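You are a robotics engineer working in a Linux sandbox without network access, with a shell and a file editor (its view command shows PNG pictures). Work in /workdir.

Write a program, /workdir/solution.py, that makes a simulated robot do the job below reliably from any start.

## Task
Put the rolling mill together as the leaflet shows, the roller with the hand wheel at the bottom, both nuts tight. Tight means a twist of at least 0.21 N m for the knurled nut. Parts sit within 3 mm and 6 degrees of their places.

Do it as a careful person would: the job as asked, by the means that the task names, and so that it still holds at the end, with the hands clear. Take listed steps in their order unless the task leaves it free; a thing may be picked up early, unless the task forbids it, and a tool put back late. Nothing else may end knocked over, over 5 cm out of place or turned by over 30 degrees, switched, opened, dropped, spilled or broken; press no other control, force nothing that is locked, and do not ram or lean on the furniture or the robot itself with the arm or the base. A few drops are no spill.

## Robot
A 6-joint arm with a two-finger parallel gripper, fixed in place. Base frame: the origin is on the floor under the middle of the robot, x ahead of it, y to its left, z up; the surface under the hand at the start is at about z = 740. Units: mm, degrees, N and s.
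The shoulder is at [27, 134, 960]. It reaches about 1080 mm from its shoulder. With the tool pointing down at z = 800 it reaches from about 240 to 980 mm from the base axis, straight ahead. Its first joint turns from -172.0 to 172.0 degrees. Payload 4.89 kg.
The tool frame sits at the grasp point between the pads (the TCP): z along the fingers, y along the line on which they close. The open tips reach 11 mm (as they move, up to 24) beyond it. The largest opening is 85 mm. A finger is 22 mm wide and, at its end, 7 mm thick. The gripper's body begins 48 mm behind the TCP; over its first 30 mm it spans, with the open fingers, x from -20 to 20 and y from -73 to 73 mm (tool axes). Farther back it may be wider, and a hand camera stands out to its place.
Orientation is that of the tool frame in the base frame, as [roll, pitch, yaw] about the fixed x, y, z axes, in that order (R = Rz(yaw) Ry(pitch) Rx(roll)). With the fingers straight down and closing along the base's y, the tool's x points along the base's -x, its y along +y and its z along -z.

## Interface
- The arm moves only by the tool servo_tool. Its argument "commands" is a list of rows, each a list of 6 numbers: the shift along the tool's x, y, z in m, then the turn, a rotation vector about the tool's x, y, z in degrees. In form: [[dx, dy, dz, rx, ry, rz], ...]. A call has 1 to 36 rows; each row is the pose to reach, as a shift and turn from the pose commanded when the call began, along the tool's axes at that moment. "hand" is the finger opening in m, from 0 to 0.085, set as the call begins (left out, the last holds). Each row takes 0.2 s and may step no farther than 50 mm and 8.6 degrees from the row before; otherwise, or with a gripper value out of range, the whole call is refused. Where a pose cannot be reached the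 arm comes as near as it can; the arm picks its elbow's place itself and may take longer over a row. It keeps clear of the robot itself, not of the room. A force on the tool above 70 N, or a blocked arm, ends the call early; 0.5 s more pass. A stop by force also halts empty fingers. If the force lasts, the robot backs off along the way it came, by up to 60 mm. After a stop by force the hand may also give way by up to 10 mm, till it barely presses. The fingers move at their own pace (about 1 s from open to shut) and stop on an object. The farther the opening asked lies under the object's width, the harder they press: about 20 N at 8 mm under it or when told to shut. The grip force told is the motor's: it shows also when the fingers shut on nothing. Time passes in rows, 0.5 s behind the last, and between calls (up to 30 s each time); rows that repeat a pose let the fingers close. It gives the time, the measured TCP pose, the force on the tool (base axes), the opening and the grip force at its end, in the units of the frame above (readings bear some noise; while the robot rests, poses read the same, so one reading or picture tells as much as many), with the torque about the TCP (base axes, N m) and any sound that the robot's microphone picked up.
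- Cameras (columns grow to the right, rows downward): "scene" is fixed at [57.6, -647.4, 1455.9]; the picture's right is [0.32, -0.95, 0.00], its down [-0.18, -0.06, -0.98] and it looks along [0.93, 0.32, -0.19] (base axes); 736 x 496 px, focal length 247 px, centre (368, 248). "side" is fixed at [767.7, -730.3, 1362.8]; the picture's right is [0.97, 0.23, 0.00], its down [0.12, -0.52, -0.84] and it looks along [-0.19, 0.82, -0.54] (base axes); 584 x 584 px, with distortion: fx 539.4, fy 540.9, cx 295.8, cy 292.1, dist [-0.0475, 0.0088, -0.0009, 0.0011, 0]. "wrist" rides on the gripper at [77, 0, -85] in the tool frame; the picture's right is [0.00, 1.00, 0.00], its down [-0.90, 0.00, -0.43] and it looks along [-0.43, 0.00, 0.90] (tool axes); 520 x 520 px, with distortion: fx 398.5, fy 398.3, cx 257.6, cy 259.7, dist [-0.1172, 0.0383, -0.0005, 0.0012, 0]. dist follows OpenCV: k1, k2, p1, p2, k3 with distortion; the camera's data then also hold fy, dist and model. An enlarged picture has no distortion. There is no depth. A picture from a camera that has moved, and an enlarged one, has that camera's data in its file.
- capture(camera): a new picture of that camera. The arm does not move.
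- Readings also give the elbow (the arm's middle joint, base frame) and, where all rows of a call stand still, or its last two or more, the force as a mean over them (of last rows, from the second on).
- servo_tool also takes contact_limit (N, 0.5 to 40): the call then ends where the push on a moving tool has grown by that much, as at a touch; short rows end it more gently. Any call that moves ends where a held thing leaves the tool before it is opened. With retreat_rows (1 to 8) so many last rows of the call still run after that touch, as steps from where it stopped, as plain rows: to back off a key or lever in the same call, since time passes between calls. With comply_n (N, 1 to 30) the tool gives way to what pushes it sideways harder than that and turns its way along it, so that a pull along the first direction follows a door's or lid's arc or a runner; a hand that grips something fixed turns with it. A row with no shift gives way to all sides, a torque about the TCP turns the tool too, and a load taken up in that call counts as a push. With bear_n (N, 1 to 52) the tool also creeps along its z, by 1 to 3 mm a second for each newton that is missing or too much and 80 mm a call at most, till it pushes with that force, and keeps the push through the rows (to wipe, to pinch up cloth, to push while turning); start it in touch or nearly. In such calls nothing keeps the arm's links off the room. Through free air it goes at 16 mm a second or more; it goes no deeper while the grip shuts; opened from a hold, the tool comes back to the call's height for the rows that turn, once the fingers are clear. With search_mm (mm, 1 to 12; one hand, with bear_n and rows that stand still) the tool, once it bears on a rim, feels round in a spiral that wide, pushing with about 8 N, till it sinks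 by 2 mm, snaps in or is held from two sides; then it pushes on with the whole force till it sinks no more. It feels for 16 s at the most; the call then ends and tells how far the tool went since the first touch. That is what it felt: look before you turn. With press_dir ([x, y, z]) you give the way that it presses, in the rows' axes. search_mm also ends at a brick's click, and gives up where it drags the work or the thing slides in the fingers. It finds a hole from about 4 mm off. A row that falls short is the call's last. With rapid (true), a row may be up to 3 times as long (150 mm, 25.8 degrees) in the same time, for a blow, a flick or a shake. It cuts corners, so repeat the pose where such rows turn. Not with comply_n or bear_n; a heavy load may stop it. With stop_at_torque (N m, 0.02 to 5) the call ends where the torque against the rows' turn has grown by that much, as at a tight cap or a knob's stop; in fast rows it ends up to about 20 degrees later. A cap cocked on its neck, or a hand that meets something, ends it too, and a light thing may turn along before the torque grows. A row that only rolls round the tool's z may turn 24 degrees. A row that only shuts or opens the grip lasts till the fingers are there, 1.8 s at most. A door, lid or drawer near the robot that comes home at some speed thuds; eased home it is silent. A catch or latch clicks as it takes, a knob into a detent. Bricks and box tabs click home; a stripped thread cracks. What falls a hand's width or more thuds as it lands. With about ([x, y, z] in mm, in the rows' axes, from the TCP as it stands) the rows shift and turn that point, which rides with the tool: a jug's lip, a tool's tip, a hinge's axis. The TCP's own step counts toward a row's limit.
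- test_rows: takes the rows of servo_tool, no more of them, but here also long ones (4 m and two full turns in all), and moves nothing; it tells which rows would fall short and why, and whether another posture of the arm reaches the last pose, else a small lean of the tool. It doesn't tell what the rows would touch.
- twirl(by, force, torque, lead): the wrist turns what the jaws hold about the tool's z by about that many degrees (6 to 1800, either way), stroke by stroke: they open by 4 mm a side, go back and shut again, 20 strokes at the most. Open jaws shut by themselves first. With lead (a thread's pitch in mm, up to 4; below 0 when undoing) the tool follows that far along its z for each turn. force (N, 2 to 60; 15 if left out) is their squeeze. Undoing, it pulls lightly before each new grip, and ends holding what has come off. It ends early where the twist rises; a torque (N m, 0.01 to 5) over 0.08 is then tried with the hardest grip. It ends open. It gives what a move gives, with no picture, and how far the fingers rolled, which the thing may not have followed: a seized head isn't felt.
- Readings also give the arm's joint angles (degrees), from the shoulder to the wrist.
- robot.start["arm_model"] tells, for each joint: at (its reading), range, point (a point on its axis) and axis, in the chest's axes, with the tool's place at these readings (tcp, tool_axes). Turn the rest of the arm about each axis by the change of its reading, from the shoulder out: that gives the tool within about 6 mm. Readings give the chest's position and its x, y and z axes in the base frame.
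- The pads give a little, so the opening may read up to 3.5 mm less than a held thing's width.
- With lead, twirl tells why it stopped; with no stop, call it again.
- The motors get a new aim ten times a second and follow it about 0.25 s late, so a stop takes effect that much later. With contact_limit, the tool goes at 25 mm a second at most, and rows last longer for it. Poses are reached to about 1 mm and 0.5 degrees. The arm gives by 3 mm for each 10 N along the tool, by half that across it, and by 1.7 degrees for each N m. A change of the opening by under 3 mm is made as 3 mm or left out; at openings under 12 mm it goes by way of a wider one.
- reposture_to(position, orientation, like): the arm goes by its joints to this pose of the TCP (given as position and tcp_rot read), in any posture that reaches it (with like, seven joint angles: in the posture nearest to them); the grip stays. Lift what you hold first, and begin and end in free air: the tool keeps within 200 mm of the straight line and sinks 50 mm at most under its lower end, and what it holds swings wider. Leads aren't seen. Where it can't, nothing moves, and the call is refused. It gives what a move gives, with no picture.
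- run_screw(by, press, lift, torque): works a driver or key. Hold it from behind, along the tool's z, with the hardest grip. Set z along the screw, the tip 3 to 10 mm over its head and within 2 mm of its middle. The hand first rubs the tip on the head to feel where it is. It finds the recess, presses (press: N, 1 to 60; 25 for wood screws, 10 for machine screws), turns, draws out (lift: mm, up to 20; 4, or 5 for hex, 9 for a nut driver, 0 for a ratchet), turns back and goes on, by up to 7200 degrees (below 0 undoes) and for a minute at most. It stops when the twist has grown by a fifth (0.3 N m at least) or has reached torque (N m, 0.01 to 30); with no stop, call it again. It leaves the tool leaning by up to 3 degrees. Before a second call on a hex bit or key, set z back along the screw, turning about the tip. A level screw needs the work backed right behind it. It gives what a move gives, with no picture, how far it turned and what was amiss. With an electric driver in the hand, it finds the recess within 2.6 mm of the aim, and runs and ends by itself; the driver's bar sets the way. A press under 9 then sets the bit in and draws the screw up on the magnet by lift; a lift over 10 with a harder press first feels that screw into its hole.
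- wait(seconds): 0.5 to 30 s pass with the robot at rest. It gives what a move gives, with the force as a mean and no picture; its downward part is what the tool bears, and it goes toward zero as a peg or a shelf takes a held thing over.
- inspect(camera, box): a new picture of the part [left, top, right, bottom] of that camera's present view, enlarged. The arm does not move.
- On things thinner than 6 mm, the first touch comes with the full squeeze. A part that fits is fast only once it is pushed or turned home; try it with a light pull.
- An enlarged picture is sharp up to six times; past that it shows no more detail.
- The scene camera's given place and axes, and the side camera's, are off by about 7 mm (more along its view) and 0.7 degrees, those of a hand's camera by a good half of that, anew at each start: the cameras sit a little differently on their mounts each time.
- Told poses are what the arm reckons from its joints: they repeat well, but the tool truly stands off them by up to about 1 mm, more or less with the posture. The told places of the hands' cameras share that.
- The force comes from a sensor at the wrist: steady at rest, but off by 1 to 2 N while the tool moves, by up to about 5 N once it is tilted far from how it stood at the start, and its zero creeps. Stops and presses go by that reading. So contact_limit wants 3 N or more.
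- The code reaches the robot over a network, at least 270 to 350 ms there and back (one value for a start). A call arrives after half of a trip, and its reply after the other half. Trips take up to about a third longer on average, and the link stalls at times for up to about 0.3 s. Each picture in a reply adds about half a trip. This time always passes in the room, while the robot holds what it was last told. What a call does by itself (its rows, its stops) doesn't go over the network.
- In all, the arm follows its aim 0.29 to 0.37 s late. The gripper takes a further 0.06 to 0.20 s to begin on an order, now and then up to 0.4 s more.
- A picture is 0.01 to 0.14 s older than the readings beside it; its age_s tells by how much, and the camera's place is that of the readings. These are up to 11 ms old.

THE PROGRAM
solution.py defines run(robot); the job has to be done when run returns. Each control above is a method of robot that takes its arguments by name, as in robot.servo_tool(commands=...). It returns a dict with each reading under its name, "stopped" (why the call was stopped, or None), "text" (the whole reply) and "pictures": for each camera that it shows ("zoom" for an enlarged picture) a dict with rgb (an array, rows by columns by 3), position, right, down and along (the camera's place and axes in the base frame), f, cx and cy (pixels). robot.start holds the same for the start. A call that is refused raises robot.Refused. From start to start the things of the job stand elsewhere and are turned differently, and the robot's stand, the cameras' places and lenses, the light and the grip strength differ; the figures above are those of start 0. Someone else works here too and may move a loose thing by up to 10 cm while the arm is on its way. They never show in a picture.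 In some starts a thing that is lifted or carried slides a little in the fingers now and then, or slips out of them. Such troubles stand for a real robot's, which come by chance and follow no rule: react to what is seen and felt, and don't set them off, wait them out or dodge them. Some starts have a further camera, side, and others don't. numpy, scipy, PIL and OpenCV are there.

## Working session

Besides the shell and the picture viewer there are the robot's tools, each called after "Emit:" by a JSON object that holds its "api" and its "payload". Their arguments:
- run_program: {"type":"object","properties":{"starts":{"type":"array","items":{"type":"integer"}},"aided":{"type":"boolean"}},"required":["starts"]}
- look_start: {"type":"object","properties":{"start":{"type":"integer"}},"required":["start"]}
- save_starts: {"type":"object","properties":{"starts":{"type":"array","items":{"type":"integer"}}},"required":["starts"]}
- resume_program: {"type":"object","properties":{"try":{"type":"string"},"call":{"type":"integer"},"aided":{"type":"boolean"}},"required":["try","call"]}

Start 0 reads:
time: 0.0
position: [383.3, 218.1, 1075.7]
tcp_rot: [180.0, 0.1, -180.0]
contact_force: [0.0, 0.0, 0.0]
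torque: [0.0, 0.0, 0.0]
opening: 85.2
grasp_force: 0.1
joint angles: [13.9, -16.8, 0.0, 114.0, 97.3, 90.0, 13.9]
elbow: [-61.1, -23.0, 1367.1]
chest position: [0.1, 0.0, 960.1]
chest axes: [[1.0, 0.0, 0.0], [0.0, 1.0, 0.0], [0.0, 0.0, 1.0]]
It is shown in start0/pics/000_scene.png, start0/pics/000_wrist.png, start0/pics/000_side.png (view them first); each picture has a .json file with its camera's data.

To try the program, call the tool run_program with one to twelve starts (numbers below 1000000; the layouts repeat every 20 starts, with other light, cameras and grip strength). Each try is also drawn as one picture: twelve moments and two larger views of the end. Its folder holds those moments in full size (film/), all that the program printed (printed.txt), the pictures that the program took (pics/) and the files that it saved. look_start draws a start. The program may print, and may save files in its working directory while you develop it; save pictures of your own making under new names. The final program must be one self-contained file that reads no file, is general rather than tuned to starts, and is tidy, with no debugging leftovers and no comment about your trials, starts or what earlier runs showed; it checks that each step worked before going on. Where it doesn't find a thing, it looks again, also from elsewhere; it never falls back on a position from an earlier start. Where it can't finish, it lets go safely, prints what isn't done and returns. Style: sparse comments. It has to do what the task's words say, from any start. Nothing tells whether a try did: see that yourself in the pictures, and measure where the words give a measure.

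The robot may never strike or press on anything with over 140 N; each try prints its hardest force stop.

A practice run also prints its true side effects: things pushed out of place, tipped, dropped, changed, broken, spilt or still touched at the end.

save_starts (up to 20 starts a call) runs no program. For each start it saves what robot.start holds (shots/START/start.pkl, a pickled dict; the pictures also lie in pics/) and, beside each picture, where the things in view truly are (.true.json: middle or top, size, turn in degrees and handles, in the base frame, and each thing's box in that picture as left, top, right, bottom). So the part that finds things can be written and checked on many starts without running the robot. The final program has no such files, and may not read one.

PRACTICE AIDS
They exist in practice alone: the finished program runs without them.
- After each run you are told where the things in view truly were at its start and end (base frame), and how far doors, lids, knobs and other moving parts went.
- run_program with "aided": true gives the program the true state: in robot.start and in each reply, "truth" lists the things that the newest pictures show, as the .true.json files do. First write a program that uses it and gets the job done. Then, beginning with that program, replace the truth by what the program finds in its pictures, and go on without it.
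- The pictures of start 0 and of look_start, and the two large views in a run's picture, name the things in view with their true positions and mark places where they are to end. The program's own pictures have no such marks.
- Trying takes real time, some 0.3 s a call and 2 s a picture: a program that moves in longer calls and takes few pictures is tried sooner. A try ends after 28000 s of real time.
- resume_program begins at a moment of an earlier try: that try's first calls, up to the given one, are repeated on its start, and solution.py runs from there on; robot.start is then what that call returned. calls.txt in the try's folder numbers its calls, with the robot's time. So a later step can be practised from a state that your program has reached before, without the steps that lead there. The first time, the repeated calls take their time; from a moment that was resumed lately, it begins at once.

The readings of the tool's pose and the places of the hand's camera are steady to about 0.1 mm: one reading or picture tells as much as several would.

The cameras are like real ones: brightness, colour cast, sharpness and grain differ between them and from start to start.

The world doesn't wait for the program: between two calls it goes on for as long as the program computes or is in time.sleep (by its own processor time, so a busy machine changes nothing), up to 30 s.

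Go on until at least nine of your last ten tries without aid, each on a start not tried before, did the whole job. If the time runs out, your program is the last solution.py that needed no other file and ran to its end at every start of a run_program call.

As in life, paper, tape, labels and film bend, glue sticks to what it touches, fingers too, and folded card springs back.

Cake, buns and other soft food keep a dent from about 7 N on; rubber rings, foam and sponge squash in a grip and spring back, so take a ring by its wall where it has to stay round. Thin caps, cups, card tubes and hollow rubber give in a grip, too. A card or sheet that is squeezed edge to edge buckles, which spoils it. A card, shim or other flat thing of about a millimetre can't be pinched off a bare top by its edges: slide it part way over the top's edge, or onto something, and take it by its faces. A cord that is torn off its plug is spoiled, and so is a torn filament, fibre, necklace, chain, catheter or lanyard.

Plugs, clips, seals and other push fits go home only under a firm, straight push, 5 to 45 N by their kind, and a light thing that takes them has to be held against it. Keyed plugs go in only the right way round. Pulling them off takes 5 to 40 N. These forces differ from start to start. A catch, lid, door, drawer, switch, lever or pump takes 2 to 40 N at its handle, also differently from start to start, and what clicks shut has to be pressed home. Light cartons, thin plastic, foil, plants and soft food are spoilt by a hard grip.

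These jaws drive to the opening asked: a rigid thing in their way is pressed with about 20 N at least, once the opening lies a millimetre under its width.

```bash
cd /workdir; ls -laR . | head -50; cat start0/pics/*.json; nproc; free -g; python3 -c "import cv2, numpy, scipy; print(cv2.__version__, numpy.__version__, scipy.__version__)"
```

```text
.:
total 16
drwxr-xr-x  4 agent agent 4096 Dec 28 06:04 .
drwxr-xr-x 22 root  root  4096 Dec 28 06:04 ..
drwxr-xr-x  2 agent agent 4096 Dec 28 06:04 pics
drwxr-xr-x  3 agent agent 4096 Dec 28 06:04 start0

./pics:
total 8
drwxr-xr-x 2 agent agent 4096 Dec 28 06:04 .
drwxr-xr-x 4 agent agent 4096 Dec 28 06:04 ..

./start0:
total 12
drwxr-xr-x 3 agent agent 4096 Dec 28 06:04 .
drwxr-xr-x 4 agent agent 4096 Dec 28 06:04 ..
drwxr-xr-x 2 agent agent 4096 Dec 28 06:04 pics

./start0/pics:
total 1236
drwxr-xr-x 2 agent agent   4096 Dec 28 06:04 .
drwxr-xr-x 3 agent agent   4096 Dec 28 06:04 ..
-rw-r--r-- 1 agent agent    196 Jan  1  1970 000_scene.json
-rw-r--r-- 1 agent agent 403465 Jan  1  1970 000_scene.png
-rw-r--r-- 1 agent agent    275 Jan  1  1970 000_side.json
-rw-r--r-- 1 agent agent 447298 Jan  1  1970 000_side.png
-rw-r--r-- 1 agent agent    273 Jan  1  1970 000_wrist.json
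-rw-r--r-- 1 agent agent 388409 Jan  1  1970 000_wrist.png
{"position": [57.6, -647.4, 1455.9], "right": [0.3245, -0.9459, 0.0], "down": [-0.1772, -0.0608, -0.9823], "along": [0.9291, 0.3188, -0.1873], "f": 246.6, "cx": 368.0, "cy": 248.0, "age_s": 0.037}{"position": [767.7, -730.3, 1362.8], "right": [0.9733, 0.2296, 0.0], "down": [0.1231, -0.5216, -0.8443], "along": [-0.1938, 0.8217, -0.5359], "f": 539.4, "cx": 295.8, "cy": 292.1, "fy": 540.9, "dist": [-0.0475, 0.0088, -0.0009, 0.0011, 0], "model": "radial", "age_s": 0.054}{"position": [306.6, 218.8, 1160.2], "right": [-0.0003, 1.0, 0.0018], "down": [0.9022, -0.0005, 0.4313], "along": [0.4313, 0.0018, -0.9022], "f": 398.5, "cx": 257.6, "cy": 259.7, "fy": 398.3, "dist": [-0.1172, 0.0383, -0.0005, 0.0012, 0], "model": "radial", "age_s": 0.023}2
               total        used        free      shared  buff/cache   available
Mem:               3           0           3           0           0           3
Swap:              0           0           0
4.12.0 2.3.5 1.16.1
```

View /workdir/start0/pics/000_scene.png

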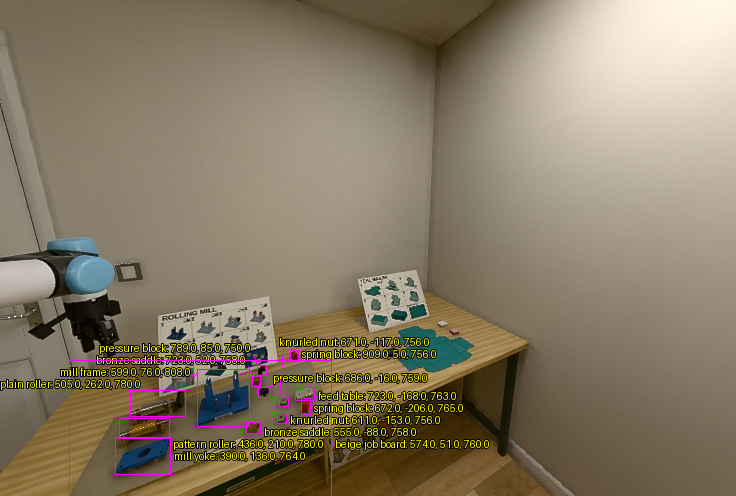

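View /workdir/start0/pics/000_wrist.png

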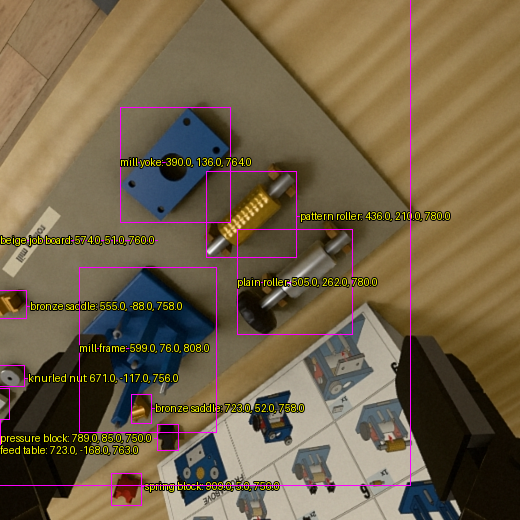

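View /workdir/start0/pics/000_side.png

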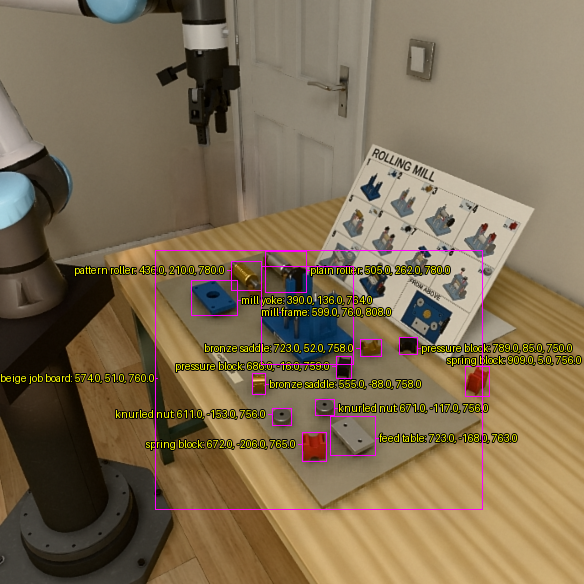

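Emit:
{"api": "save_starts", "payload": {"starts": [0,1,2,3,4,5,6,7,8,9,10,11,12,13,14,15,16,17,18,19]}}

```text
shots/0: start.pkl, pics/000_scene.true.json, pics/000_wrist.true.json, pics/000_side.true.json
shots/1: start.pkl, pics/000_scene.true.json, pics/000_wrist.true.json, pics/000_side.true.json
shots/2: start.pkl, pics/000_scene.true.json, pics/000_wrist.true.json, pics/000_side.true.json
shots/3: start.pkl, pics/000_scene.true.json, pics/000_wrist.true.json, pics/000_side.true.json
shots/4: start.pkl, pics/000_scene.true.json, pics/000_wrist.true.json, pics/000_side.true.json
shots/5: start.pkl, pics/000_scene.true.json, pics/000_wrist.true.json, pics/000_side.true.json
shots/6: start.pkl, pics/000_scene.true.json, pics/000_wrist.true.json, pics/000_side.true.json
shots/7: start.pkl, pics/000_scene.true.json, pics/000_wrist.true.json, pics/000_side.true.json
shots/8: start.pkl, pics/000_scene.true.json, pics/000_wrist.true.json, pics/000_side.true.json
shots/9: start.pkl, pics/000_scene.true.json, pics/000_wrist.true.json, pics/000_side.true.json
shots/10: start.pkl, pics/000_scene.true.json, pics/000_wrist.true.json, pics/000_side.true.json
shots/11: start.pkl, pics/000_scene.true.json, pics/000_wrist.true.json, pics/000_side.true.json
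shots/12: start.pkl, pics/000_scene.true.json, pics/000_wrist.true.json, pics/000_side.true.json
shots/13: start.pkl, pics/000_scene.true.json, pics/000_wrist.true.json, pics/000_side.true.json
shots/14: start.pkl, pics/000_scene.true.json, pics/000_wrist.true.json, pics/000_side.true.json
shots/15: start.pkl, pics/000_scene.true.json, pics/000_wrist.true.json, pics/000_side.true.json
shots/16: start.pkl, pics/000_scene.true.json, pics/000_wrist.true.json, pics/000_side.true.json
shots/17: start.pkl, pics/000_scene.true.json, pics/000_wrist.true.json, pics/000_side.true.json
shots/18: start.pkl, pics/000_scene.true.json, pics/000_wrist.true.json, pics/000_side.true.json
shots/19: start.pkl, pics/000_scene.true.json, pics/000_wrist.true.json, pics/000_side.true.json
```

```bash
cd /workdir; ls -R shots | head -40; cat shots/0/pics/*wrist*.true.json; python3 -c "
import pickle
s=pickle.load(open('shots/0/start.pkl','rb'))
for k,v in s.items():
    if k!='pictures': print(k,':',v)
print({k:list(v.keys()) for k,v in s['pictures'].items()})
"
```

```text
shots:
0
1
10
11
12
13
14
15
16
17
18
19
2
3
4
5
6
7
8
9

shots/0:
pics
start.pkl

shots/0/pics:
000_scene.json
000_scene.png
000_scene.true.json
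000_side.json
000_side.png
000_side.true.json
000_wrist.json
000_wrist.png
000_wrist.true.json

shots/1:
pics
start.pkl
{"time_s": 0.0, "things": [{"name": "bronze saddle", "centre": [555.0, -88.0, 758.0], "size": [21.0, 32.0, 18.0], "yaw": 17.0, "tilt": 0, "foot_top_z": [749.0, 767.0], "box": [-11, 290, 26, 318]}, {"name": "bronze saddle", "centre": [723.0, 52.0, 758.0], "size": [21.0, 32.0, 18.0], "yaw": 114.0, "tilt": 0, "foot_top_z": [749.0, 767.0], "box": [131, 394, 151, 423]}, {"name": "spring block", "centre": [672.0, -206.0, 765.0], "size": [21.0, 32.0, 33.0], "yaw": -72.0, "tilt": 0, "foot_top_z": [749.0, 782.0]}, {"name": "spring block", "centre": [909.0, 5.0, 756.0], "size": [21.0, 32.0, 33.0], "yaw": 149.0, "tilt": 0, "foot_top_z": [740.0, 773.0], "box": [111, 473, 141, 505]}, {"name": "pressure block", "centre": [686.0, -16.0, 759.0], "size": [21.0, 32.0, 20.0], "yaw": 0.0, "tilt": 0, "foot_top_z": [749.0, 769.0]}, {"name": "pressure block", "centre": [789.0, 85.0, 750.0], "size": [21.0, 32.0, 20.0], "yaw": -86.0, "tilt": 90, "foot_top_z": [740.0, 761.0], "box": [157, 424, 178, 450]}, {"name": "plain roller", "centre": [505.0, 262.0, 780.0], "size": [56.0, 56.0, 137.0], "yaw": -136.0, "tilt": 90, "foot_top_z": [752.0, 808.0], "box": [237, 229, 352, 334]}, {"name": "pattern roller", "centre": [436.0, 210.0, 780.0], "size": [31.0, 31.0, 114.0], "yaw": -135.0, "tilt": 90, "foot_top_z": [764.0, 796.0], "box": [206, 171, 296, 257]}, {"name": "mill yoke", "centre": [390.0, 136.0, 764.0], "size": [104.0, 54.0, 10.0], "yaw": -45.0, "tilt": 0, "foot_top_z": [759.0, 769.0], "box": [120, 107, 230, 222]}, {"name": "feed table", "centre": [723.0, -168.0, 763.0], "size": [60.0, 36.0, 8.0], "yaw": -45.0, "tilt": 0, "foot_top_z": [759.0, 767.0], "box": [-10, 388, 9, 419]},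 {"name": "knurled nut", "centre": [611.0, -153.0, 756.0], "size": [28.0, 28.0, 15.0], "yaw": -60.0, "tilt": 0, "foot_top_z": [749.0, 764.0]}, {"name": "knurled nut", "centre": [671.0, -117.0, 756.0], "size": [28.0, 28.0, 15.0], "yaw": -45.0, "tilt": 0, "foot_top_z": [749.0, 764.0], "box": [-1, 365, 24, 386]}, {"name": "mill frame", "centre": [599.0, 76.0, 808.0], "size": [150.0, 112.0, 119.0], "yaw": -45.0, "tilt": 0, "foot_top_z": [749.0, 868.0], "box": [79, 267, 216, 432]}, {"name": "beige job board", "centre": [574.0, 51.0, 760.0], "size": [660.0, 300.0, 41.0], "yaw": -45.0, "tilt": 0, "foot_top_z": [740.0, 781.0], "box": [-5, -6, 410, 485]}]}stopped : None
text : time: 0.0
position: [383.3, 218.1, 1075.7]
tcp_rot: [180.0, 0.1, -180.0]
contact_force: [0.0, 0.0, 0.0]
torque: [0.0, 0.0, 0.0]
opening: 85.2
grasp_force: 0.1
joint angles: [13.9, -16.8, 0.0, 114.0, 97.3, 90.0, 13.9]
elbow: [-61.1, -23.0, 1367.1]
chest position: [0.1, 0.0, 960.1]
chest axes: [[1.0, 0.0, 0.0], [0.0, 1.0, 0.0], [0.0, 0.0, 1.0]]
time : 0.0
position : [383.3, 218.1, 1075.7]
tcp_rot : [180.0, 0.1, -180.0]
contact_force : [0.0, 0.0, 0.0]
torque : [0.0, 0.0, 0.0]
opening : 85.2
grasp_force : 0.1
joint angles : [13.9, -16.8, 0.0, 114.0, 97.3, 90.0, 13.9]
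elbow : [-61.1, -23.0, 1367.1]
chest position : [0.1, 0.0, 960.1]
chest axes : [[1.0, 0.0, 0.0], [0.0, 1.0, 0.0], [0.0, 0.0, 1.0]]
arm_model : {'at': [13.94, -16.81, 0.0, 114.03, 97.32, 89.99, 13.93], 'range': [[-170.0, 170.0], [-95.0, 112.0], [0.0, 0.0], [2.0, 164.0], [-66.0, 273.0], [-170.0, 170.0], [-175.0, 175.0]], 'point': [[60.0, 0.0, 0.0], [26.8, 133.9, 0.0], [26.8, 133.9, 0.0], [-61.0, -22.8, 406.8], [316.5, 70.9, 357.6], [285.9, 194.1, 357.6], [383.1, 218.3, 257.7]], 'axis': [[0.0, 0.0, 1.0], [-0.2408, 0.9706, 0.0], [0.0, 0.0, 0.0], [-0.2408, 0.9706, 0.0], [0.2408, -0.9706, 0.0], [-0.9706, -0.2408, -0.0017], [0.0016, 0.0006, -1.0]], 'slides': [False, False, False, False, False, False, False], 'tcp': [383.3, 218.4, 115.7], 'tool_axes': [[-1.0, 0.0, -0.0016], [0.0, 1.0, 0.0006], [0.0016, 0.0006, -1.0]]}
{'scene': ['position', 'right', 'down', 'along', 'f', 'cx', 'cy', 'age_s', 'rgb'], 'wrist': ['position', 'right', 'down', 'along', 'f', 'cx', 'cy', 'fy', 'dist', 'model', 'age_s', 'rgb'], 'side': ['position', 'right', 'down', 'along', 'f', 'cx', 'cy', 'fy', 'dist', 'model', 'age_s', 'rgb']}
```

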